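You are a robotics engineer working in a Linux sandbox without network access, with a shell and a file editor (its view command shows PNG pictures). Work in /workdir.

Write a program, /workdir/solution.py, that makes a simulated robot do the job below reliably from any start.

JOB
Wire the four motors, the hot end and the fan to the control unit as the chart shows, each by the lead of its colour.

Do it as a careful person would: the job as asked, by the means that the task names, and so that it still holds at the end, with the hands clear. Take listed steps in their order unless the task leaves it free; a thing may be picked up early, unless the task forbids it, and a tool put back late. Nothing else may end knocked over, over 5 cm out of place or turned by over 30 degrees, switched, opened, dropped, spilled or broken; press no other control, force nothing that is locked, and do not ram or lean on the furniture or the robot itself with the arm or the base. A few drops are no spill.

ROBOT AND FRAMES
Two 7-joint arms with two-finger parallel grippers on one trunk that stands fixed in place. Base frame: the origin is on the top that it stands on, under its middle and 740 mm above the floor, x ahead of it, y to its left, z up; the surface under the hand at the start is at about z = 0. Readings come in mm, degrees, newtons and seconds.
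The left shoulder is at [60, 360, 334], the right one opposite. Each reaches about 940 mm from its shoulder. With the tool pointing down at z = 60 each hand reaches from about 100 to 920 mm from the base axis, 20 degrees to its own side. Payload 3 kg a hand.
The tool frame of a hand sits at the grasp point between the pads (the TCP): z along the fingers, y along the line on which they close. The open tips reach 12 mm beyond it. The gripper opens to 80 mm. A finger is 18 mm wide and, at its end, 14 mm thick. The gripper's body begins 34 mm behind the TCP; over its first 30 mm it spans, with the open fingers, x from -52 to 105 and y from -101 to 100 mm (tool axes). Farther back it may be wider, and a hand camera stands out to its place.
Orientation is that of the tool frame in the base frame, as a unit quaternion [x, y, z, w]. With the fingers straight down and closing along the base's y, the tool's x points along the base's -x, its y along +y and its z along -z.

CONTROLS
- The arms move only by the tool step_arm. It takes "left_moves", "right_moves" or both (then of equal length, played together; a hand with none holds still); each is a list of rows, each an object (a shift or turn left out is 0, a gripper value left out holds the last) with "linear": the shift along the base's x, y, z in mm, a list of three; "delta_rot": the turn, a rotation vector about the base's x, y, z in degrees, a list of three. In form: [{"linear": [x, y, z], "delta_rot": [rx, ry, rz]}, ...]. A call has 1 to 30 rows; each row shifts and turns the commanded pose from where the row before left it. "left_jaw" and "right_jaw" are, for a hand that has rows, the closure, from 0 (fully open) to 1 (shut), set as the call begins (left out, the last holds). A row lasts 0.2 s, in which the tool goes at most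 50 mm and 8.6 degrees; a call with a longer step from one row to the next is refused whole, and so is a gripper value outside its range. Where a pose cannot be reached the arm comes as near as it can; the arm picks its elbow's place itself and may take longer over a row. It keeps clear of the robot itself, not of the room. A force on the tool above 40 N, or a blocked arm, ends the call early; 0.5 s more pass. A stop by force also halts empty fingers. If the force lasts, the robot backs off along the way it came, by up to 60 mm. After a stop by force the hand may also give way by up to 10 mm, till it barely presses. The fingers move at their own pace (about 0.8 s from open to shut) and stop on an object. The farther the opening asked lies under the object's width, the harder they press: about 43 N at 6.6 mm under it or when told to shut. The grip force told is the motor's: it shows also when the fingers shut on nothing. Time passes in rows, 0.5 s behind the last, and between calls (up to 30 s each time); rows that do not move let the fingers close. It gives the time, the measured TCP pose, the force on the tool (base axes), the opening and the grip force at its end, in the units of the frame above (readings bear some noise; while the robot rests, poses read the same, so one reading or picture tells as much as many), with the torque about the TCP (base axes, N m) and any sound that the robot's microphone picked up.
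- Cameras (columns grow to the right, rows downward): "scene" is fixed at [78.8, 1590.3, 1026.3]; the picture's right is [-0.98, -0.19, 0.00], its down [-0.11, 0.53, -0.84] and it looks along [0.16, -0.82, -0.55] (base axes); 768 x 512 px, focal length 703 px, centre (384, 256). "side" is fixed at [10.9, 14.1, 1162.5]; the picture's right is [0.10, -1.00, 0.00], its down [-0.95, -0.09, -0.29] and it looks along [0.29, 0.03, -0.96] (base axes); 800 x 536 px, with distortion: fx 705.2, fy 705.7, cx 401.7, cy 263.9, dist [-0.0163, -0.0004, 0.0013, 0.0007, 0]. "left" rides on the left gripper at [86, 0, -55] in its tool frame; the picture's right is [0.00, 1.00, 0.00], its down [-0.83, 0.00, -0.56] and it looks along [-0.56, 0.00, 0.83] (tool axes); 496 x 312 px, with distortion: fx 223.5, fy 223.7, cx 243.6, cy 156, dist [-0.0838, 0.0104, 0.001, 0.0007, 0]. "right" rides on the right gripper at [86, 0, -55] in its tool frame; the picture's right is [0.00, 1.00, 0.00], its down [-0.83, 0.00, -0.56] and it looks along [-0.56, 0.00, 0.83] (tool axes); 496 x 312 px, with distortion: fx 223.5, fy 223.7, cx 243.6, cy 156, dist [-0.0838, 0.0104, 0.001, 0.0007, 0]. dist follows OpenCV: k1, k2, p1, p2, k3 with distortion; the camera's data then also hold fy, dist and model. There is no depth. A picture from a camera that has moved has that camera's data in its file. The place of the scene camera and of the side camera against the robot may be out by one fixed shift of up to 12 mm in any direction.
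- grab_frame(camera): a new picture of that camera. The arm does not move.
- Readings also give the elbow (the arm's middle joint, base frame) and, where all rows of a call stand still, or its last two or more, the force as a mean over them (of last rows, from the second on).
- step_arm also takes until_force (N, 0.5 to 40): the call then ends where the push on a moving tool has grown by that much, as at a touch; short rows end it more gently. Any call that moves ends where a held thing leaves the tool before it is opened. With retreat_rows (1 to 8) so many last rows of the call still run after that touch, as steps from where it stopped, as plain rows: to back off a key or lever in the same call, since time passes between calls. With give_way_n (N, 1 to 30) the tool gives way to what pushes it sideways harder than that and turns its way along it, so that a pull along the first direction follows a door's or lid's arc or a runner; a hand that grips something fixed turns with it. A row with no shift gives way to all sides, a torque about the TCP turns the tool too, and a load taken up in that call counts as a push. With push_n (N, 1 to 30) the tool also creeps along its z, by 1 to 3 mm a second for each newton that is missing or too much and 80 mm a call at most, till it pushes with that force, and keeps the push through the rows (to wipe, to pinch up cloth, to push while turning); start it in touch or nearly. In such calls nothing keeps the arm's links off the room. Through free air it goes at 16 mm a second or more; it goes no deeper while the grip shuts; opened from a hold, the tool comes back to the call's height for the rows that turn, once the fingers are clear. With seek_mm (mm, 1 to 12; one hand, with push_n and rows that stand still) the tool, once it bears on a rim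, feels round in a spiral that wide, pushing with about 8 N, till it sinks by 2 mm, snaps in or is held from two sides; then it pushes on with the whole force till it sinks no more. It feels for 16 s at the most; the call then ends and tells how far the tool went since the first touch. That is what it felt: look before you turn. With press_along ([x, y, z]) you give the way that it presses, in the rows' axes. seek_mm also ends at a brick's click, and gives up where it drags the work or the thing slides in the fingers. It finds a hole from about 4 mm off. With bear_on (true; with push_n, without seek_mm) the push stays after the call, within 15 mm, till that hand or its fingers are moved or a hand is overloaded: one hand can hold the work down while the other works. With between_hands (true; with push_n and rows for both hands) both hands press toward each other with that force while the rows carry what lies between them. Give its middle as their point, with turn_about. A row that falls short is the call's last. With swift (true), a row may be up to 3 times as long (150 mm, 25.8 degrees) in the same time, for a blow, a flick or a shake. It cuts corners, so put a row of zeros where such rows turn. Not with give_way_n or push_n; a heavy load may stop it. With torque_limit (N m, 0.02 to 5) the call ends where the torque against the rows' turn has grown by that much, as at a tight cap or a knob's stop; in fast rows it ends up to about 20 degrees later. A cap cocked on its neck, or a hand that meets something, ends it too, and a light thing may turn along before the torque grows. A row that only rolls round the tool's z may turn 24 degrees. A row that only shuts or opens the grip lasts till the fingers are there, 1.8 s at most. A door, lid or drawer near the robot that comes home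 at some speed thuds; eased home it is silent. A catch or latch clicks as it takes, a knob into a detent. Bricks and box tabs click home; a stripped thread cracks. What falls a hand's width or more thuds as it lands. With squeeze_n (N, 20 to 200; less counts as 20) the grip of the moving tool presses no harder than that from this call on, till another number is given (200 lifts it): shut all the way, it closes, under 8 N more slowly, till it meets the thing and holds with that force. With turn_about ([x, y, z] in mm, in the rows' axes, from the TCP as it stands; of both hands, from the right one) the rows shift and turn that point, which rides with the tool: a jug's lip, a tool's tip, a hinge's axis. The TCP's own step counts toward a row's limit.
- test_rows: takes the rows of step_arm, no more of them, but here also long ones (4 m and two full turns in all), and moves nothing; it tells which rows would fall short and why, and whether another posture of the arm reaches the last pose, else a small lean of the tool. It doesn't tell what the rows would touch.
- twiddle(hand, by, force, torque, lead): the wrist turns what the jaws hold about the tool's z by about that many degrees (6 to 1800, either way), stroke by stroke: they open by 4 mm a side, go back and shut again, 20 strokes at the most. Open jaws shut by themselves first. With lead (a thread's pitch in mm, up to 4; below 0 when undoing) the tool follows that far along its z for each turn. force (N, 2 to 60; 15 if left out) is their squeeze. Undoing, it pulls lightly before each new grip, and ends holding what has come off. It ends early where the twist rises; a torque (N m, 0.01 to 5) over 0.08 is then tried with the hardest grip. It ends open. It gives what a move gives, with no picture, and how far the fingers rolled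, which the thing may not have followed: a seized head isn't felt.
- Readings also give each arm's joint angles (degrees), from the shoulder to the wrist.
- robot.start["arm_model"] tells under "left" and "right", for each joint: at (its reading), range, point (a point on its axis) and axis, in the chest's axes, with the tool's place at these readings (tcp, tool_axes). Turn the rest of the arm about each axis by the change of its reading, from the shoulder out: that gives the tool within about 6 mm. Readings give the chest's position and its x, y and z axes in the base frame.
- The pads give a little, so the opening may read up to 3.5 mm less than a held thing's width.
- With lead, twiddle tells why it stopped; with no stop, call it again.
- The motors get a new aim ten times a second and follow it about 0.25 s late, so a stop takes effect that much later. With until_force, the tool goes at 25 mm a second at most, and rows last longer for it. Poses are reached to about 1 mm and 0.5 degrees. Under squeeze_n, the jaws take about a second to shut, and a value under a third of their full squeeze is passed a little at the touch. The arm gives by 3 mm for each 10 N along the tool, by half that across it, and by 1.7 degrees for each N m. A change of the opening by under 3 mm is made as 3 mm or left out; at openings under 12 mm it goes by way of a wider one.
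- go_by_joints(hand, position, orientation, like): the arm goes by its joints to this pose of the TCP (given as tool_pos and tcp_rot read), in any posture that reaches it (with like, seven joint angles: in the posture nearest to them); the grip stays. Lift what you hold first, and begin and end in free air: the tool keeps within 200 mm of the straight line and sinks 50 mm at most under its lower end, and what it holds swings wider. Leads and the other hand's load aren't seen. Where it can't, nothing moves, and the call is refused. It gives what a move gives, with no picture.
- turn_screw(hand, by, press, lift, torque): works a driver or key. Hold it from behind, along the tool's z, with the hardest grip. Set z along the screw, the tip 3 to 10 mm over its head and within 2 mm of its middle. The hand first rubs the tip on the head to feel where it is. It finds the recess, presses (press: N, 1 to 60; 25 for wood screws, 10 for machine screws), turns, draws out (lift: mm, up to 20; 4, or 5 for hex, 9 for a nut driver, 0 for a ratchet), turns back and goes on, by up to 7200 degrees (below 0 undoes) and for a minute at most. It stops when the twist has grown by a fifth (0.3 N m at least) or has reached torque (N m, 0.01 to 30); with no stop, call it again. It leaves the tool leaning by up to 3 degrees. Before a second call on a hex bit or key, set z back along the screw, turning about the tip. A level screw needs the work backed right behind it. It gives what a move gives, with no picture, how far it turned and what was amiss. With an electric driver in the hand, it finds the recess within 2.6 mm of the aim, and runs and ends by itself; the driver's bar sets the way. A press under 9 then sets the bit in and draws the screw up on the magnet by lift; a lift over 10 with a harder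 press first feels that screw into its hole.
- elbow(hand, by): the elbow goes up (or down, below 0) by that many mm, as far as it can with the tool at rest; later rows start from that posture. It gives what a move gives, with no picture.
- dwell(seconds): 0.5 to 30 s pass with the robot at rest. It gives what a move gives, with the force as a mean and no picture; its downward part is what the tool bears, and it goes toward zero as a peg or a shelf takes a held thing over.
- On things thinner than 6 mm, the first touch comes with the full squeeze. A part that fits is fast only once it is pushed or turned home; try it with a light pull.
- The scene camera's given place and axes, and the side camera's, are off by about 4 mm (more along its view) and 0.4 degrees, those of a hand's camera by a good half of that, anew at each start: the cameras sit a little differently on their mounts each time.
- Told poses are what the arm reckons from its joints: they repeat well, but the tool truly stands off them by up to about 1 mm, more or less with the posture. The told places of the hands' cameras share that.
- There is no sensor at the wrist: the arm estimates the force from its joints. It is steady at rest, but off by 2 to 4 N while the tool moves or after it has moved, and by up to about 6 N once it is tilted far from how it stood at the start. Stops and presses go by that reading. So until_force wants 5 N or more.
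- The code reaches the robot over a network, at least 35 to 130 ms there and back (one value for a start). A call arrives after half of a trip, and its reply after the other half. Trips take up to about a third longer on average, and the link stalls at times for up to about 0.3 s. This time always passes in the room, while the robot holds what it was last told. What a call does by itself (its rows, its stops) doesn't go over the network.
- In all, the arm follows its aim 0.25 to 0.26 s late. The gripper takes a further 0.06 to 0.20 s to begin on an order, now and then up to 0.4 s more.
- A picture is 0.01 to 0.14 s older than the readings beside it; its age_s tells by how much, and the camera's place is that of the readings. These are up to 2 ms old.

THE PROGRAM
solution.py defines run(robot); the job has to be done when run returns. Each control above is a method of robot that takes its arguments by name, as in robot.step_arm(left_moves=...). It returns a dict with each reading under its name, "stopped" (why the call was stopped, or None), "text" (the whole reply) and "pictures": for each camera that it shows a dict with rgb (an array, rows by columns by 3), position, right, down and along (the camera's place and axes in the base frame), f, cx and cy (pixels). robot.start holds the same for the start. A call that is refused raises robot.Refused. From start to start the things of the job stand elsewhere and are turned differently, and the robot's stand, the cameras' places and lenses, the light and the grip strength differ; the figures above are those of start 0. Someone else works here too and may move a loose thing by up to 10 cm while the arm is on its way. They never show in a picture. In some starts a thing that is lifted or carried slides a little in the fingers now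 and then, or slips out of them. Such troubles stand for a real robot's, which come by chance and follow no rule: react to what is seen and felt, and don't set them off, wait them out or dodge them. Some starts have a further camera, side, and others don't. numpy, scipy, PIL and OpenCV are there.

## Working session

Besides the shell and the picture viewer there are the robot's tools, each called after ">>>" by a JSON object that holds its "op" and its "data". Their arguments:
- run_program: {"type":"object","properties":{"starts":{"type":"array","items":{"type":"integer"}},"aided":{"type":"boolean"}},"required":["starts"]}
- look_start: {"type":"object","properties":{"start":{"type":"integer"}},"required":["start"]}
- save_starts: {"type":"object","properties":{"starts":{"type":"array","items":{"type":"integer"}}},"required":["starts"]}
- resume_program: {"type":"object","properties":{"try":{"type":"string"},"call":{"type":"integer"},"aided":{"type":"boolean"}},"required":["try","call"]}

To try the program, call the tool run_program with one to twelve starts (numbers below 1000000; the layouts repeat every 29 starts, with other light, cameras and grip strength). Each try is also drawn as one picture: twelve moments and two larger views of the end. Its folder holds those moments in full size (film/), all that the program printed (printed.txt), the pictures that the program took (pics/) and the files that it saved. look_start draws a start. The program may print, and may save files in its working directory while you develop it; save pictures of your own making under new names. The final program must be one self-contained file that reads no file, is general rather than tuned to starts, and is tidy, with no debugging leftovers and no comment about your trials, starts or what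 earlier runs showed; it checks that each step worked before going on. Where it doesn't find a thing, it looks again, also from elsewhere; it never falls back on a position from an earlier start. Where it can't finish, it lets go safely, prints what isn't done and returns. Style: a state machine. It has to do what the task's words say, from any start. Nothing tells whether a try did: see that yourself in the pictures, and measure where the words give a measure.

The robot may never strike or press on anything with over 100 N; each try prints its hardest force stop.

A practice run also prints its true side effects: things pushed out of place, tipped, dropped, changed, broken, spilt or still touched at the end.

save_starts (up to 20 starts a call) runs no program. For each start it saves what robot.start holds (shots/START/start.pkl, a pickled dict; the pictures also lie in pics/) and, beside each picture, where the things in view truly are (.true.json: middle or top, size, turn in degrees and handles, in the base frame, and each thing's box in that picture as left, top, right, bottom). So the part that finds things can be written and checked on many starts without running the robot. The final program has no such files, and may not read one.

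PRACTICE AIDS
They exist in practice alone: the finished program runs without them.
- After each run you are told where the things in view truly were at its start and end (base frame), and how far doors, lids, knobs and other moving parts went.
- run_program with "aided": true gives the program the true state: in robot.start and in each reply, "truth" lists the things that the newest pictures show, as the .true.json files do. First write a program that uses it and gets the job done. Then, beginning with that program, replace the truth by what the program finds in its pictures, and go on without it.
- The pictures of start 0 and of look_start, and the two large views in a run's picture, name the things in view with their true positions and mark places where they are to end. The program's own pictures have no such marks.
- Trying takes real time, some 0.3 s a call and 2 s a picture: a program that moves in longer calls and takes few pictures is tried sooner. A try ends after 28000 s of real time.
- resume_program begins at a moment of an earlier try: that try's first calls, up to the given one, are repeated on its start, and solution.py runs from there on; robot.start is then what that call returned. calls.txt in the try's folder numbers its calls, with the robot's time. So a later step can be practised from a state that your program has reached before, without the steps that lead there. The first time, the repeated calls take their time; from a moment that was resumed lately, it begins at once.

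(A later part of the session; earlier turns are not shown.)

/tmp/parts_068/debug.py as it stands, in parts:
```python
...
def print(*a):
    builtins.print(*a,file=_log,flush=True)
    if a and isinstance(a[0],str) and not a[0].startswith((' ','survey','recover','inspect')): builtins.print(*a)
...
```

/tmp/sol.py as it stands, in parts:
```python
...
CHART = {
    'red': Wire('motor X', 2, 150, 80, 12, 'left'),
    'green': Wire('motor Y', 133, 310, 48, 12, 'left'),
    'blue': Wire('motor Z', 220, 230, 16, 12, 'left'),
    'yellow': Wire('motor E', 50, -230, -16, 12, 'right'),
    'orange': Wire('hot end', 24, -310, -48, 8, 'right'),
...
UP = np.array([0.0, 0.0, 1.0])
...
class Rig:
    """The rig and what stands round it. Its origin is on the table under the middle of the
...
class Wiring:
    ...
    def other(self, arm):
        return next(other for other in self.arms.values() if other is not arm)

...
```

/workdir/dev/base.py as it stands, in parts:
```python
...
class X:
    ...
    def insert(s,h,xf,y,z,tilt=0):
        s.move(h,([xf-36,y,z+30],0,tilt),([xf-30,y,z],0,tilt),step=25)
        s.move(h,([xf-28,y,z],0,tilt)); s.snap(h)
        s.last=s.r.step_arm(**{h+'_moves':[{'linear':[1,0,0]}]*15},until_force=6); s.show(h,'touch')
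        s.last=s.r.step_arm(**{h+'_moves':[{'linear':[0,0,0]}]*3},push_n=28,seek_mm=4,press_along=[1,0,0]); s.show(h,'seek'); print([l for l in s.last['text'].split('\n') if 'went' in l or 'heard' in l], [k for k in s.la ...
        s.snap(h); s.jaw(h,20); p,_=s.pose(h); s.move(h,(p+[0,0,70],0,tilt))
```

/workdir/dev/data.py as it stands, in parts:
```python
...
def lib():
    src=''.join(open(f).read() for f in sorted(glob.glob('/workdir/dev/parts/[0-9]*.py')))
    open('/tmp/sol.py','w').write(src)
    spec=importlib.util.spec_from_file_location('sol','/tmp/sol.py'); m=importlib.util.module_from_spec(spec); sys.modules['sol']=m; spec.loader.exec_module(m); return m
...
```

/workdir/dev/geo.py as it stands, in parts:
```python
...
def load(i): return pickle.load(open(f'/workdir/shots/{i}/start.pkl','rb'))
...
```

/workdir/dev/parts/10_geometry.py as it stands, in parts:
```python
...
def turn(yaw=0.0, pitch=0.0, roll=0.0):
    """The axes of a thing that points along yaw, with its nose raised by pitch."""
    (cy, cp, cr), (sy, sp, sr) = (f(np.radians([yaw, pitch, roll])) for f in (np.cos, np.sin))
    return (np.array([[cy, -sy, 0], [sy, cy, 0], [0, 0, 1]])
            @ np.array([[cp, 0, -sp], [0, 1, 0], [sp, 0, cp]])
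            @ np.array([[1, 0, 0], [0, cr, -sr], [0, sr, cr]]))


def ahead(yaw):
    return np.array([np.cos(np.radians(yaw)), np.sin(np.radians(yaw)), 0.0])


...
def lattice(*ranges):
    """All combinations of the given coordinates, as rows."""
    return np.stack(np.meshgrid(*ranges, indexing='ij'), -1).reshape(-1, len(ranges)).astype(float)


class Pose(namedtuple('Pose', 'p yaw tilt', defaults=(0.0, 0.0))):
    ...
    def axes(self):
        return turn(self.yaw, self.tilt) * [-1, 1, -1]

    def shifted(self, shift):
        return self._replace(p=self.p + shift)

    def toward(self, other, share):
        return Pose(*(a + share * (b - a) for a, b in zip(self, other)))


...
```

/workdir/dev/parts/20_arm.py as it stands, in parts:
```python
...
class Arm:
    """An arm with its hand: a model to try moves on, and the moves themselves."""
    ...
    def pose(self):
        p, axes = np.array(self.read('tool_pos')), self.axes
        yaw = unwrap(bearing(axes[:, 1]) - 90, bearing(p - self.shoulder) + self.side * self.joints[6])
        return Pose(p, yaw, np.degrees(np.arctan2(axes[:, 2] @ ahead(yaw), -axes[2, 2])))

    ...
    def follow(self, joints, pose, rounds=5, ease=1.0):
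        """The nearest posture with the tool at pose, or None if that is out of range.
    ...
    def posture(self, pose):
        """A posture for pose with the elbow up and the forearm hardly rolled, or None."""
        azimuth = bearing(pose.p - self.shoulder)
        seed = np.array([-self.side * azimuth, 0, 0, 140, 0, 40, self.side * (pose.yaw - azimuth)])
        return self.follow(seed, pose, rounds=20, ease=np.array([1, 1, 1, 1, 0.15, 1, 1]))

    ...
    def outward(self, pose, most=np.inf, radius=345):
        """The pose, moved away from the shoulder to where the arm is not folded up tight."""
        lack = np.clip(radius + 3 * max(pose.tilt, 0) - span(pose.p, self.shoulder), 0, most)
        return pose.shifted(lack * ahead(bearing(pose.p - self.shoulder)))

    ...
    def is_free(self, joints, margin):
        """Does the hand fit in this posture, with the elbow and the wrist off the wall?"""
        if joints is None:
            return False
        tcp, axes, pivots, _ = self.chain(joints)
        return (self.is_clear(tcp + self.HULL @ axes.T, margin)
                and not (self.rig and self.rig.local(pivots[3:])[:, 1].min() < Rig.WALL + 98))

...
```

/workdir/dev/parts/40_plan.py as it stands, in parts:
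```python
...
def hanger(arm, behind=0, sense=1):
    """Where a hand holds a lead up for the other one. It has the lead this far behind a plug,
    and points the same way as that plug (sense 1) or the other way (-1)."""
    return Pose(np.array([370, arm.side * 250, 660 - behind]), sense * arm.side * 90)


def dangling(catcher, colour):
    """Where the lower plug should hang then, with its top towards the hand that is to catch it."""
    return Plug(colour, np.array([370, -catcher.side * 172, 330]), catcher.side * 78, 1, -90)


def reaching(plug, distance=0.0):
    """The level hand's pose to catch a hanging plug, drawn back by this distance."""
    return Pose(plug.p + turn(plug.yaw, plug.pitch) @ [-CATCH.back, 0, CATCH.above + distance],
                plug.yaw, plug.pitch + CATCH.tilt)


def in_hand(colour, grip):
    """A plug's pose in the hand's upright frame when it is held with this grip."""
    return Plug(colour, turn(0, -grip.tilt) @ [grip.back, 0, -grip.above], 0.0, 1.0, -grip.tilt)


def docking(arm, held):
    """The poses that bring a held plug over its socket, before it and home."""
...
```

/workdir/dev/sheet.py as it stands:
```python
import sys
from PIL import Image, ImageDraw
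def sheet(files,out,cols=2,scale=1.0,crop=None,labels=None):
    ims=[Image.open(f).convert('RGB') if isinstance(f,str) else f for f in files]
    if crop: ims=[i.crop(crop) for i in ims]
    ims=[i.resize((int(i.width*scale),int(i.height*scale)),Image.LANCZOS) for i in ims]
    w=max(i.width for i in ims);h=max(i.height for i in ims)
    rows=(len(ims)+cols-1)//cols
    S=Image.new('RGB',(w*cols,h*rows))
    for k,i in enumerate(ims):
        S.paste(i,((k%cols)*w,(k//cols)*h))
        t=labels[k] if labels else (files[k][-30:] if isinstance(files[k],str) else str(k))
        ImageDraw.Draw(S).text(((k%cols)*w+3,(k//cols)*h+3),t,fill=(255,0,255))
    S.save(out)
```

```bash
cd /workdir; cat > dev/t_kin.py <<'E'
import sys; sys.path.insert(0,'/workdir/dev')
from data import *
from scipy.spatial.distance import cdist
S=lib(); P=S.Pose; UP=S.UP; A_=np.array
class R: start=pickle.load(open('/workdir/shots/0/start.pkl','rb'))
arms={n:S.Arm(R,n) for n in S.SIDES}
H=np.vstack([S.Arm.HULL,S.lattice([60,85,105],[-24,24],[-75])])
class M:
    def __init__(s,a,pose): s.a=a; s.pose=pose; s.j=a.posture(pose); assert s.j is not None,pose
def move(tag,ms,goals,other=None):
    n=25; lo=1e9; lim=1e9; far=0; bad=''
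    for k in range(1,n+1):
        ps=[m.pose.toward(g,k/n) for m,g in zip(ms,goals)]
        for m,p in zip(ms,ps):
            j=m.a.follow(m.j,p)
            if j is None: bad=f'IK {m.a.name} {k} {m.j.round()}'; continue
            m.j=j; lim=min(lim,(j-m.a.limits[0]).min(),(m.a.limits[1]-j).min())
            if not m.a.is_free(j,3): bad=f'hit {m.a.name} {k}'
        q=ps+([other.pose] if other else [])
        if len(q)==2: lo=min(lo,cdist(*[p.p+H@p.axes.T for p in q]).min()); far=max(far,np.linalg.norm(q[0].p-q[1].p))
    for m,g in zip(ms,goals): m.pose=g
    if V or bad or lo<40 or lim<6: print(' ',tag,'gap',round(lo),'apart',round(far),'limit',round(lim),bad,*[m.j.round().astype(int).tolist() for m in ms])
for y0 in(-160,90):
 for a in arms.values(): a.rig=S.Rig(464,y0,0)
 for hn,cn in(('left','right'),('right','left')):
  for col in S.COLOURS:
    V=(y0,col)==(90,'purple'); arm,cat=arms[hn],arms[cn]
    if V: print(y0,hn,col)
    h=M(arm,S.hanger(arm)); c=M(cat,P(A_([430,cat.side*60,380.]),0)); u=S.dangling(cat,col)
    for rise in((0,90,-90) if V else (0,)):
      for f in(70,-10): move(f'view {rise} {f}',[c],[S.reaching(u._replace(p=u.p+rise*UP),150).shifted([f,0,0])],h)
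    move('near',[c],[S.reaching(u,45)],h); move('catch',[c],[S.reaching(u)],h)
    if V:
        import copy; h2,c2=copy.copy(h),copy.copy(c)
        raised=c2.pose.shifted(130*UP); move('over',[h2,c2],[h2.pose._replace(p=raised.p+280*S.turn(raised.yaw+180,35)[:,0]),raised]); print(h2.pose)
        move('top',[c2],[cat.outward(P(c2.pose.p,c2.pose.yaw))]); move('hanger',[c2],[S.hanger(cat)])
    move('carry1',[h,c],[P(A_([390,arm.side*195,540.]),arm.side*60),P(A_([390,cat.side*60,420.]),cat.side*55,-25)])
    own,oth=(h,c) if S.CHART[col].hand==hn else (c,h)
    over,before,home=S.docking(own.a,S.in_hand(col,S.CATCH))
    beside=P(before.p+S.turn(before.yaw)@[-15,-own.a.side*S.SPREAD,50],before.yaw); high=110*UP-40*S.ahead(0)
    move(f'carry2 {y0} {hn} {col}',[own,oth],[over.shifted(high),beside.shifted(high)]); move(f'carry3 {y0} {hn} {col}',[own,oth],[over,beside])
    move(f'home {y0} {hn} {col}',[own],[before],oth); move(f'home {y0} {hn} {col}',[own],[home],oth)
    for g in S.docking(oth.a,S.in_hand(col,S.CATCH)): move(f'unit {y0} {hn} {col}',[oth],[g])
E
python3 dev/t_kin.py 2>&1 | cut -c1-170 | head -70
```

```text
  carry2 -160 left yellow gap 44 apart 280 limit 3 IK right 25 [ 16. -39. -17. 171. -18.  41.  21.] [16, -39, -17, 171, -18, 41, 21] [46, 16, 13, 118, -5, 47, 62]
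  carry3 -160 left yellow gap 48 apart 250 limit 3 IK right 19 [ 16. -39. -17. 171. -18.  41.  21.] [49, 0, -47, 168, 27, -1, -25] [45, 30, 10, 114, -9, 36, 61]
  carry2 -160 left orange gap 44 apart 280 limit 3  [7, -35, -36, 171, -30, 30, -1] [48, 27, 16, 101, -9, 53, 68]
  carry3 -160 left orange gap 48 apart 250 limit 3  [99, -4, -117, 166, 4, 0, -23] [48, 40, 13, 97, -12, 44, 66]
  home -160 left orange gap 48 apart 255 limit 3 IK right 25 [ 141.  -12. -161.  165.   -1.   -8.  -19.] [141, -12, -161, 165, -1, -8, -19]
  home -160 left orange gap 48 apart 258 limit 1000000000 IK right 25 [ 141.  -12. -161.  165.   -1.   -8.  -19.] [141, -12, -161, 165, -1, -8, -19]
  carry2 -160 left purple gap 44 apart 280 limit 3 IK right 25 [ 21. -35. -10. 171. -14.  36.  28.] [21, -35, -10, 171, -14, 36, 28] [45, 6, 9, 132, -1, 42, 55]
  carry3 -160 left purple gap 48 apart 250 limit 3 IK right 17 [ 21. -35. -10. 171. -14.  36.  28.] [11, 1, -11, 167, -33, 0, 34] [44, 22, 6, 128, -5, 30, 54]
  carry2 -160 right yellow gap 43 apart 280 limit 4 IK right 25 [ 24. -45. -30. 170. -32.  44.  29.] [24, -45, -30, 170, -32, 44, 29] [45, 16, 14, 118, -5, 47, 62]
  carry3 -160 right yellow gap 48 apart 250 limit 3 IK right 13 [ 24. -45. -30. 170. -32.  44.  29.] [70, -1, -74, 169, 8, -1, -11] [45, 30, 11, 114, -9, 36, 61]
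  home -160 right yellow gap 48 apart 255 limit 4 IK right 25 [ 150.   -3. -158.  169.   -8.   -4.   -0.] [150, -3, -158, 169, -8, -4, 0]
  home -160 right yellow gap 48 apart 258 limit 1000000000 IK right 25 [ 150.   -3. -158.  169.   -8.   -4.   -0.] [150, -3, -158, 169, -8, -4, 0]
  carry2 -160 right orange gap 43 apart 280 limit 5  [19, -41, -50, 169, -46, 36, 10] [50, 27, 14, 101, -8, 53, 67]
  carry3 -160 right orange gap 48 apart 250 limit 5  [93, -6, -116, 166, -16, 1, -8] [49, 40, 11, 97, -11, 44, 65]
  home -160 right orange gap 48 apart 255 limit 3 IK right 25 [ 136.  -10. -161.  165.  -20.   -5.   -5.] [136, -10, -161, 165, -20, -5, -5]
  home -160 right orange gap 48 apart 258 limit 1000000000 IK right 25 [ 136.  -10. -161.  165.  -20.   -5.   -5.] [136, -10, -161, 165, -20, -5, -5]
  carry2 -160 right purple gap 43 apart 280 limit 4 IK right 25 [ 29. -41. -20. 170. -25.  42.  37.] [29, -41, -20, 170, -25, 42, 37] [41, 6, 13, 132, -2, 42, 55]
  carry3 -160 right purple gap 48 apart 250 limit 3 IK right 14 [ 29. -41. -20. 170. -25.  42.  37.] [30, 1, -28, 167, -30, -1, 32] [41, 22, 9, 128, -7, 30, 55]
  carry2 90 left red gap 43 apart 280 limit 3  [33, -30, -15, 171, -24, 29, 39] [39, -3, 10, 143, 1, 40, 48]
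  carry3 90 left red gap 48 apart 250 limit 3  [27, 3, -16, 163, -39, 3, 50] [37, 16, 7, 139, -5, 25, 49]
  carry2 90 left green gap 43 apart 280 limit 4 IK left 25 [ 23. -46. -31. 170. -33.  45.  28.] [23, -46, -31, 170, -33, 45, 28] [46, 17, 14, 116, -5, 47, 63]
  carry3 90 left green gap 48 apart 250 limit 3 IK left 12 [ 23. -46. -31. 170. -33.  45.  28.] [79, -1, -85, 169, 6, -1, -12] [45, 32, 11, 112, -9, 37, 62]
  home 90 left green gap 48 apart 255 limit 4 IK left 25 [ 151.   -4. -160.  169.   -5.   -5.   -4.] [151, -4, -160, 169, -5, -5, -4]
  home 90 left green gap 48 apart 258 limit 1000000000 IK left 25 [ 151.   -4. -160.  169.   -5.   -5.   -4.] [151, -4, -160, 169, -5, -5, -4]
  carry2 90 left blue gap 43 apart 280 limit 4 IK left 25 [ 28. -42. -21. 170. -26.  42.  36.] [28, -42, -21, 170, -26, 42, 36] [42, 7, 13, 130, -2, 43, 56]
  carry3 90 left blue gap 48 apart 250 limit 3 IK left 14 [ 28. -42. -21. 170. -26.  42.  36.] [31, 1, -31, 168, -28, -1, 28] [41, 23, 9, 127, -7, 31, 56]
  home 90 left blue gap 48 apart 255 limit 6  [23, 16, -21, 165, -22, -14, 25]
  carry2 90 left orange gap 44 apart 280 limit 4  [26, -28, -2, 170, -13, 27, 34] [45, -5, 2, 145, 0, 40, 47]
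  carry3 90 left orange gap 48 apart 250 limit 4  [13, 4, 1, 162, -43, 4, 56] [43, 14, 1, 141, 0, 24, 44]
90 left purple
  view 0 70 gap 139 apart 421 limit 42  [32, 2, -7, 132, 90, 73, 47]
  view 0 -10 gap 287 apart 410 limit 29  [34, -9, -5, 145, 94, 68, 45]
  view 90 70 gap 226 apart 396 limit 30  [32, -6, -7, 129, 86, 73, 59]
  view 90 -10 gap 213 apart 344 limit 32  [34, -18, -4, 142, 89, 67, 58]
  view -90 70 gap 219 apart 485 limit 32  [31, 13, -7, 132, 94, 74, 37]
  view -90 -10 gap 368 apart 484 limit 29  [34, 3, -5, 145, 98, 71, 33]
  near gap 240 apart 469 limit 29  [41, -1, 2, 135, 104, 60, 45]
  catch gap 218 apart 347 limit 39  [44, 3, 4, 130, 107, 56, 45]
  over gap 161 apart 329 limit 10  [17, -44, -11, 112, -8, 112, 96] [44, -7, 5, 125, 97, 52, 64]
Pose(p=array([324.29, 387.06, 628.6 ]), yaw=90, tilt=0.0)
  top gap 1000000000 apart 0 limit 4 IK right 25 [ 41.  -5.  12. 112.  33.  53. 115.] [41, -5, 12, 112, 33, 53, 115]
  hanger gap 1000000000 apart 0 limit 3 IK right 22 [ 41.  -5.  12. 112.  33.  53. 115.] [29, -30, -5, 98, -3, 112, 113]
  carry1 gap 98 apart 328 limit 10  [28, -32, -1, 119, 0, 93, 87] [32, -21, 1, 129, 26, 74, 79]
  carry2 90 left purple gap 44 apart 280 limit 11  [34, -10, 11, 153, -13, 29, 55] [41, -23, -13, 163, -8, 40, 35]
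  carry3 90 left purple gap 48 apart 250 limit 11  [31, 12, 6, 147, -36, 14, 71] [43, 4, -16, 159, 4, 18, 24]
  home 90 left purple gap 48 apart 255 limit 27  [38, 22, -3, 143, -48, 8, 82]
  home 90 left purple gap 48 apart 258 limit 31  [34, 24, -1, 140, -45, 9, 78]
  unit 90 left purple gap 1000000000 apart 0 limit 16  [64, 16, -19, 142, -14, 15, 59]
  unit 90 left purple gap 1000000000 apart 0 limit 32  [62, 26, -17, 140, -12, 7, 59]
  unit 90 left purple gap 1000000000 apart 0 limit 34  [58, 27, -15, 137, -11, 9, 57]
  carry2 90 right red gap 44 apart 280 limit 5 IK left 25 [ 25. -30.  -4. 169. -12.  31.  34.] [25, -30, -4, 169, -12, 31, 34] [45, -3, 4, 143, 0, 40, 48]
  carry3 90 right red gap 48 apart 250 limit 3 IK left 4 [ 25. -30.  -4. 169. -12.  31.  34.] [11, 3, -1, 163, -43, 3, 53] [43, 16, 2, 139, -1, 25, 46]
  carry2 90 right green gap 44 apart 280 limit 3 IK left 25 [ 15. -39. -18. 171. -19.  41.  20.] [15, -39, -18, 171, -19, 41, 20] [46, 17, 14, 116, -5, 47, 63]
  carry3 90 right green gap 48 apart 250 limit 3 IK left 18 [ 15. -39. -18. 171. -19.  41.  20.] [57, 0, -56, 168, 29, 0, -29] [46, 32, 10, 112, -9, 37, 62]
  carry2 90 right blue gap 44 apart 280 limit 5 IK left 25 [ 21. -36. -10. 169. -13.  39.  29.] [21, -36, -10, 169, -13, 39, 29] [45, 7, 10, 131, -2, 43, 56]
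  carry3 90 right blue gap 48 apart 250 limit 3 IK left 18 [ 21. -36. -10. 169. -13.  39.  29.] [12, 1, -13, 168, -30, -1, 29] [44, 23, 7, 127, -5, 30, 55]
  carry2 90 right orange gap 43 apart 280 limit 4 hit right 22 [34, -28, -13, 170, -22, 29, 41] [38, -5, 9, 145, 1, 40, 46]
  carry3 90 right orange gap 48 apart 250 limit 5  [28, 4, -13, 162, -39, 4, 53] [36, 14, 7, 141, -4, 24, 46]
90 right purple
  view 0 70 gap 139 apart 421 limit 42  [32, 2, -7, 132, 90, 73, 47]
  view 0 -10 gap 287 apart 410 limit 29  [34, -9, -5, 145, 94, 68, 45]
  view 90 70 gap 226 apart 396 limit 30  [32, -6, -7, 129, 86, 73, 59]
  view 90 -10 gap 213 apart 344 limit 32  [34, -18, -4, 142, 89, 67, 58]
  view -90 70 gap 219 apart 485 limit 32  [31, 13, -7, 132, 94, 74, 37]
  view -90 -10 gap 368 apart 484 limit 29  [34, 3, -5, 145, 98, 71, 33]
  near gap 240 apart 469 limit 29  [41, -1, 2, 135, 104, 60, 45]
  catch gap 218 apart 347 limit 39  [44, 3, 4, 130, 107, 56, 45]
  over gap 161 apart 329 limit 10  [17, -44, -11, 112, -8, 112, 96] [44, -7, 5, 125, 97, 52, 64]
Pose(p=array([ 324.29, -387.06,  628.6 ]), yaw=-90, tilt=0.0)
  top gap 1000000000 apart 0 limit 4 IK left 25 [ 41.  -5.  12. 112.  33.  53. 115.] [41, -5, 12, 112, 33, 53, 115]
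```

```bash
cd /workdir && ls dev dev/parts && wc -l dev/parts/*.py && cat dev/parts/10_geometry.py dev/parts/20_arm.py
```

```text
dev:
base.py
build.sh
data.py
ed.py
emu.py
exp_collect.py
exp_ik.py
exp_lim.py
exp_resume.py
geo.py
kin.py
lg.sh
mkexp.py
mkresume.py
parts
parts_lay_backup
pv.py
sheet.py
stats.py
sumr.sh
svs.py
t_curv.py
t_detect.py
t_fit.py
t_h2.py
t_held.py
t_in.py
t_kin.py
t_land.py
t_loops.py
t_opt.py
t_ortho.py
t_plan.py
t_plan2.py
t_rev.py
t_survey.py
t_sw.py
t_trap.py
t_w2.py
t_why.py
t_x.py

dev/parts:
10_geometry.py
20_arm.py
30_view.py
32_fit.py
34_plugs.py
36_survey.py
40_plan.py
50_job.py
debug.py
exp_common.py
  128 dev/parts/10_geometry.py
  247 dev/parts/20_arm.py
   68 dev/parts/30_view.py
   84 dev/parts/32_fit.py
  170 dev/parts/34_plugs.py
   70 dev/parts/36_survey.py
  263 dev/parts/40_plan.py
  513 dev/parts/50_job.py
   29 dev/parts/debug.py
   15 dev/parts/exp_common.py
 1587 total
"""Wire the four motors, the hot end and the fan of the test rig to its control unit.

Lengths are in mm and angles in degrees. A yaw is the direction in which a plug's tongue
points, or in which the hand would push a plug that it holds; 0 is the base's x.
"""
from collections import namedtuple
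from itertools import permutations, product

import cv2
import numpy as np
from scipy import ndimage
from scipy.sparse.csgraph import dijkstra
from scipy.spatial import cKDTree
from scipy.spatial.transform import Rotation

# --------------------------------------------------------------------------- the job

# The wiring chart: a lead's hue, the places of its two sockets along the rig (measured from
# the control unit's middle), the width of its tongues and the hand on its device's side.
Wire = namedtuple('Wire', 'name hue device unit tongue hand')
CHART = {
    'red': Wire('motor X', 2, 150, 80, 12, 'left'),
    'green': Wire('motor Y', 133, 310, 48, 12, 'left'),
    'blue': Wire('motor Z', 220, 230, 16, 12, 'left'),
    'yellow': Wire('motor E', 50, -230, -16, 12, 'right'),
    'orange': Wire('hot end', 24, -310, -48, 8, 'right'),
    'purple': Wire('fan', 272, -150, -80, 8, 'right'),
}
COLOURS = tuple(CHART)
ENDS = ('device', 'unit')
SIDES = {'left': 1, 'right': -1}

SOCKET_Z = 37.0                 # height of the sockets' middles
PLUG_Z = 5.5                    # height of the middle of a plug that lies flat
TONGUE = 18.0                   # from a plug's middle to the end of its tongue
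FLAT = (13.5, 16.4)             # the jaws' opening on a plug that lies flat between the pads
UP = np.array([0.0, 0.0, 1.0])


class Setback(Exception):
    """A step did not work out."""


# --------------------------------------------------------------------------- geometry

def turn(yaw=0.0, pitch=0.0, roll=0.0):
    """The axes of a thing that points along yaw, with its nose raised by pitch."""
    (cy, cp, cr), (sy, sp, sr) = (f(np.radians([yaw, pitch, roll])) for f in (np.cos, np.sin))
    return (np.array([[cy, -sy, 0], [sy, cy, 0], [0, 0, 1]])
            @ np.array([[cp, 0, -sp], [0, 1, 0], [sp, 0, cp]])
            @ np.array([[1, 0, 0], [0, cr, -sr], [0, sr, cr]]))


def ahead(yaw):
    return np.array([np.cos(np.radians(yaw)), np.sin(np.radians(yaw)), 0.0])


def bearing(vector):
    return np.degrees(np.arctan2(vector[1], vector[0]))


def unwrap(angle, near=0.0):
    return (angle - near + 180) % 360 - 180 + near


def at_height(point, z):
    return np.array([point[0], point[1], z], float)


def span(a, b):
    """Distance over the table."""
    return float(np.hypot(a[0] - b[0], a[1] - b[1]))


def lattice(*ranges):
    """All combinations of the given coordinates, as rows."""
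    return np.stack(np.meshgrid(*ranges, indexing='ij'), -1).reshape(-1, len(ranges)).astype(float)


class Pose(namedtuple('Pose', 'p yaw tilt', defaults=(0.0, 0.0))):
    """A pose of the tool: fingers down, camera behind, finger tips swung forward by tilt."""

    @property
    def axes(self):
        return turn(self.yaw, self.tilt) * [-1, 1, -1]

    def shifted(self, shift):
        return self._replace(p=self.p + shift)

    def toward(self, other, share):
        return Pose(*(a + share * (b - a) for a, b in zip(self, other)))


class Rig:
    """The rig and what stands round it. Its origin is on the table under the middle of the
    control unit's sockets; x leads into the sockets."""

    HALF_LENGTH = 368
    WALL = -620
    # Boxes as x from, x to, y from, y to, top: plate, unit, devices, pulleys, fan, hot end.
    BOXES = np.array(
        [(4, 90, -HALF_LENGTH, HALF_LENGTH, 20), (2, 90, -104, 104, 61)]
        + [(2, 60, w.device - 22, w.device + 22, 61) for w in CHART.values()]
        + [(20, 38, w.device - 12, w.device + 12, 81) for w in CHART.values() if w.tongue == 12]
        + [(39, 56, -172, -128, 101), (29, 56, -324, -296, 103)], float)

    def __init__(self, x, y, yaw):
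        self.origin, self.yaw, self.axes = np.array([x, y, 0.0]), yaw, turn(yaw)

    def world(self, local):
        return np.asarray(local, float) @ self.axes.T + self.origin

    def local(self, points):
        return (np.asarray(points, float) - self.origin) @ self.axes

    def seat(self, colour, end):
        """Where the middle of a plug is when it is home in this socket."""
        return self.world([-10, getattr(CHART[colour], end), SOCKET_Z])

    def touches(self, points, margin):
        """Does a point come within margin of the rig, the chart behind it or the wall?"""
        x, y, z = self.local(points).T[:, :, None]
        x0, x1, y0, y1, top = self.BOXES.T
        rig = (x > x0 - margin) & (x < x1 + margin) & (y > y0 - margin) & (y < y1 + margin) \
            & (z < top + margin)
        chart = (x > 80 + 0.35 * z - margin) & (abs(y) < 340) & (z < 320)
        return bool(rig.any() or chart.any() or (y < self.WALL + 15 + margin).any())


# --------------------------------------------------------------------------- the arms

class Arm:
    """An arm with its hand: a model to try moves on, and the moves themselves."""

    # Points on the hand's outside, in the tool frame: fingers, body, motor block, camera, wrist.
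    HULL = np.vstack([
        lattice([-9, 9], [-27, -9, 9, 27], [12, -12]),
        lattice([-22, 0, 22], np.linspace(-101, 101, 15), [-34]),
        lattice([-30, 30], [-101, 101], [-90]),
        lattice([-52, -37], [-16, 0, 16], [-44]),
        lattice([60, 85, 105], [-24, 0, 24], [-38]),
        lattice([-60, 60], [-60, 60], [-150, -300])])
    STILL = [{'linear': [0, 0, 0]}]

    def __init__(self, robot, name):
        self.robot, self.name, self.side = robot, name, SIDES[name]
        self.reading = robot.start
        self.rig = self.partner = None
        self.neighbour = np.zeros((0, 4))
        self.mount = np.zeros(3)
        model, chest = robot.start['arm_model'][name], np.array(robot.start['chest position'])
        self.rest = np.array(model['at'])
        self.limits = np.array(model['range']).T
        self.pivots = np.array(model['point']) + chest
        self.hinges = np.array(model['axis']) / np.linalg.norm(model['axis'], axis=1)[:, None]
        self.rest_tcp = np.array(model['tcp']) + chest
        self.rest_axes = np.array(model['tool_axes']).T
        self.shoulder = self.pivots[0]

    # ---- readings

    def read(self, what):
        return self.reading[f'{self.name}_{what}']

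    @property
    def joints(self):
        return np.array(self.read('joint angles'))

    @property
    def axes(self):
        return Rotation.from_quat(self.read('tcp_rot')).as_matrix()

    @property
    def frame(self):
        """The hand's upright frame: x the way a held plug points, z from the fingers to the wrist."""
        return self.axes * [-1, 1, -1]

    @property
    def pose(self):
        p, axes = np.array(self.read('tool_pos')), self.axes
        yaw = unwrap(bearing(axes[:, 1]) - 90, bearing(p - self.shoulder) + self.side * self.joints[6])
        return Pose(p, yaw, np.degrees(np.arctan2(axes[:, 2] @ ahead(yaw), -axes[2, 2])))

    def heard(self, sound):
        return sound in str(self.reading.get('heard'))

    # ---- the model

    def easy_yaw(self, p):
        """The yaw at p with the wrist in the middle of its range."""
        return bearing(p - self.shoulder) + self.side * self.limits[:, 6].mean()

    def chain(self, joints):
        """The tool's place and axes and the joints' places and axes in this posture."""
        turns = Rotation.from_rotvec(self.hinges * np.radians(joints - self.rest)[:, None])
        axes, shift, pivots, hinges = np.eye(3), np.zeros(3), [], []
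        for pivot, hinge, rotation in zip(self.pivots, self.hinges, turns.as_matrix()):
            pivots.append(axes @ pivot + shift)
            hinges.append(axes @ hinge)
            shift = shift + axes @ (pivot - rotation @ pivot)
            axes = axes @ rotation
        return axes @ self.rest_tcp + shift, axes @ self.rest_axes, np.array(pivots), np.array(hinges)

    def follow(self, joints, pose, rounds=5, ease=1.0):
        """The nearest posture with the tool at pose, or None if that is out of range.
        ease tells how readily each joint moves."""
        goal = pose.axes
        for _ in range(rounds):
            tcp, axes, pivots, hinges = self.chain(joints)
            error = np.r_[(pose.p - tcp) / 500, Rotation.from_matrix(goal @ axes.T).as_rotvec()]
            if abs(error).max() < 0.002:
                break
            jacobian = ease * np.vstack([np.cross(hinges, tcp - pivots).T / 500, hinges.T])
            step = ease * np.degrees(jacobian.T @ np.linalg.solve(jacobian @ jacobian.T + 5e-4 * np.eye(6), error))
            joints = joints + step * min(1.0, 25 / abs(step).max())
        inside = (joints > self.limits[0] + 3).all() and (joints < self.limits[1] - 3).all()
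        return joints if inside and abs(error).max() < 0.02 and joints[3] > 45 else None

    def posture(self, pose):
        """A posture for pose with the elbow up and the forearm hardly rolled, or None."""
        azimuth = bearing(pose.p - self.shoulder)
        seed = np.array([-self.side * azimuth, 0, 0, 140, 0, 40, self.side * (pose.yaw - azimuth)])
        return self.follow(seed, pose, rounds=20, ease=np.array([1, 1, 1, 1, 0.15, 1, 1]))

    def entry(self, poses):
        """The posture at the first pose from which the arm ends up best placed at the last."""
        joints = self.posture(poses[-1])
        for pose in self.steps(poses[-1], poses[-2::-1], 45):
            if joints is not None:
                joints = self.follow(joints, pose)
        return joints

    def outward(self, pose, most=np.inf, radius=345):
        """The pose, moved away from the shoulder to where the arm is not folded up tight."""
        lack = np.clip(radius + 3 * max(pose.tilt, 0) - span(pose.p, self.shoulder), 0, most)
        return pose.shifted(lack * ahead(bearing(pose.p - self.shoulder)))

    def balls(self, joints):
        """The whole arm as balls (x, y, z, radius), for the other arm to keep off."""
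        tcp, axes, pivots, _ = self.chain(joints)
        spine = [at_height(self.shoulder, 0), self.shoulder, pivots[3], pivots[5], tcp - 60 * axes[:, 2]]
        centres = np.vstack([np.linspace(a, b, 8) for a, b in zip(spine, spine[1:])])
        return np.column_stack([centres, np.repeat([112, 112, 85, 120], 8)])

    def fits(self, pose, margin):
        """Does the hand keep off the rig, the chart, the wall, the post and both arms?"""
        return self.is_clear(pose.p + self.HULL @ pose.axes.T, margin)

    def is_clear(self, hull, margin):
        post = np.hypot(np.maximum(hull[:, 0], 0), 1.45 * hull[:, 1]) < 86 + margin
        base = (np.hypot(*(hull - self.shoulder)[:, :2].T) < 112 + margin) & (hull[:, 2] < 450)
        neighbour = np.linalg.norm(hull[:, None] - self.neighbour[:, :3], axis=2) < self.neighbour[:, 3] + margin
        return not (post.any() or base.any() or neighbour.any() or (self.rig and self.rig.touches(hull, margin)))

    def is_free(self, joints, margin):
        """Does the hand fit in this posture, with the elbow and the wrist off the wall?"""
        if joints is None:
            return False
        tcp, axes, pivots, _ = self.chain(joints)
        return (self.is_clear(tcp + self.HULL @ axes.T, margin)
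                and not (self.rig and self.rig.local(pivots[3:])[:, 1].min() < Rig.WALL + 98))

    @staticmethod
    def steps(start, poses, stride):
        """Poses a row apart, in straight lines from start through poses."""
        out = []
        for pose in poses:
            count = max(np.linalg.norm(pose.p - start.p) / stride,
                        np.hypot(pose.yaw - start.yaw, pose.tilt - start.tilt) / 7.5)
            count = int(count) + 1
            out += [start.toward(pose, (k + 1) / count) for k in range(count)]
            start = pose
        return out

    def can_glide(self, joints, poses, margin=4.0):
        """Can the tool start at the first pose and go through the others in straight lines?"""
        for pose in [poses[0]] + self.steps(poses[0], poses[1:], 45):
            if joints is not None:
                joints = self.follow(joints, pose)
            if not self.is_free(joints, margin):
                return False
        return True

    def route(self, start, goal, depth=2):
        """The stations by which the arm can go by its joints from start to goal, or None.
        Each of these is a pose with its posture."""
        if not self.is_free(goal[1], 2):
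            return None
        if all(self.is_free(joints, 8) for joints in np.linspace(start[1], goal[1], 11)[1:-1]):
            return [goal]
        if depth:
            pose = self.outward(start[0].toward(goal[0], 0.5).shifted(30 * UP))
            first = self.route(start, (pose, self.posture(pose)), depth - 1)
            second = first and self.route(first[-1], goal, depth - 1)
            if second:
                return first + second
        return None

    # ---- moves

    def call(self, control, **arguments):
        try:
            self.reading = self.partner.reading = getattr(self.robot, control)(**arguments)
        except self.robot.Refused as refusal:
            raise Setback(f'the {self.name} arm refused a move: {refusal}') from None
        for arm in (self, self.partner):
            arm.neighbour = arm.partner.balls(arm.partner.joints)
        return self.reading

    def play(self, rows, **options):
        return self.call('step_arm', **{f'{self.name}_moves': rows}, **options)

    def check_arrival(self, pose):
        if self.reading['stopped'] or np.linalg.norm(self.pose.p - pose.p) > 8:
            raise Setback(f'the {self.name} arm did not arrive: {self.reading["stopped"] or "out of reach"}')

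    def travel(self, *poses):
        """Go to the first pose through free air: by the joints, to end in a fresh posture from
        which the other poses can be reached, or else straight."""
        pose = poses[0]
        try:
            for station, joints in self.route((self.pose, self.joints), (pose, self.entry(poses))) or []:
                self.call('go_by_joints', hand=self.name, position=station.p.tolist(), like=joints.tolist(),
                          orientation=Rotation.from_matrix(station.axes).as_quat().tolist())
                self.check_arrival(station)
            self.check_arrival(pose)
        except Setback:
            print('  travel fallback', self.name, self.pose, pose)  #DBG
            if not self.can_glide(self.joints, [self.pose, pose], margin=0):
                raise
            self.glide(pose)

    def rows(self, steps):
        """The rows that lead from where the tool is through these poses."""
        rows, p, axes = [], self.pose.p, self.axes
        for pose in steps:
            rows.append({'linear': (pose.p - p).tolist(),
                         'delta_rot': Rotation.from_matrix(pose.axes @ axes.T).as_rotvec(degrees=True).tolist()})
            p, axes = pose.p, pose.axes
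        return rows

    def glide(self, *poses, stride=45.0, until_force=None):
        """Go through poses in straight lines. With until_force, tell whether a touch ended it."""
        rows = self.rows(self.steps(self.pose, poses, stride))
        options = {'until_force': until_force} if until_force else {}
        for first in range(0, len(rows), 30):
            if self.play(rows[first:first + 30], **options)['stopped']:
                break
        if until_force:
            return bool(self.reading['stopped']) or np.linalg.norm(self.pose.p - poses[-1].p) > 4
        self.check_arrival(poses[-1])
        return False

    def glide_together(self, own, partners):
        """Go straight to one pose while the other hand goes straight to the other, in step."""
        goals = {self: own, self.partner: partners}
        count = min(max(len(arm.steps(arm.pose, [goal], 30)) for arm, goal in goals.items()), 30)
        self.call('step_arm', **{f'{arm.name}_moves': arm.rows(arm.pose.toward(goal, (k + 1) / count) for k in range(count))
                                 for arm, goal in goals.items()})
        for arm, goal in goals.items():
            arm.check_arrival(goal)

    def lower(self, pose):
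        """Come down to pose gently, and tell whether the hand met something well above it."""
        return self.glide(pose, stride=4, until_force=9) and self.pose.p[2] > pose.p[2] + 2.5

    def grip(self, opening, **options):
        """Drive the jaws to this opening and tell where they stopped."""
        self.play(self.STILL, **{f'{self.name}_jaw': 1 - opening / 80}, **options)
        return self.read('width')

    def look(self, tag=''):
        picture = self.robot.grab_frame(camera=self.name)
        dump(self, picture, tag)  #DBG
        return View(picture['pictures'][self.name], self.axes @ self.mount)
```

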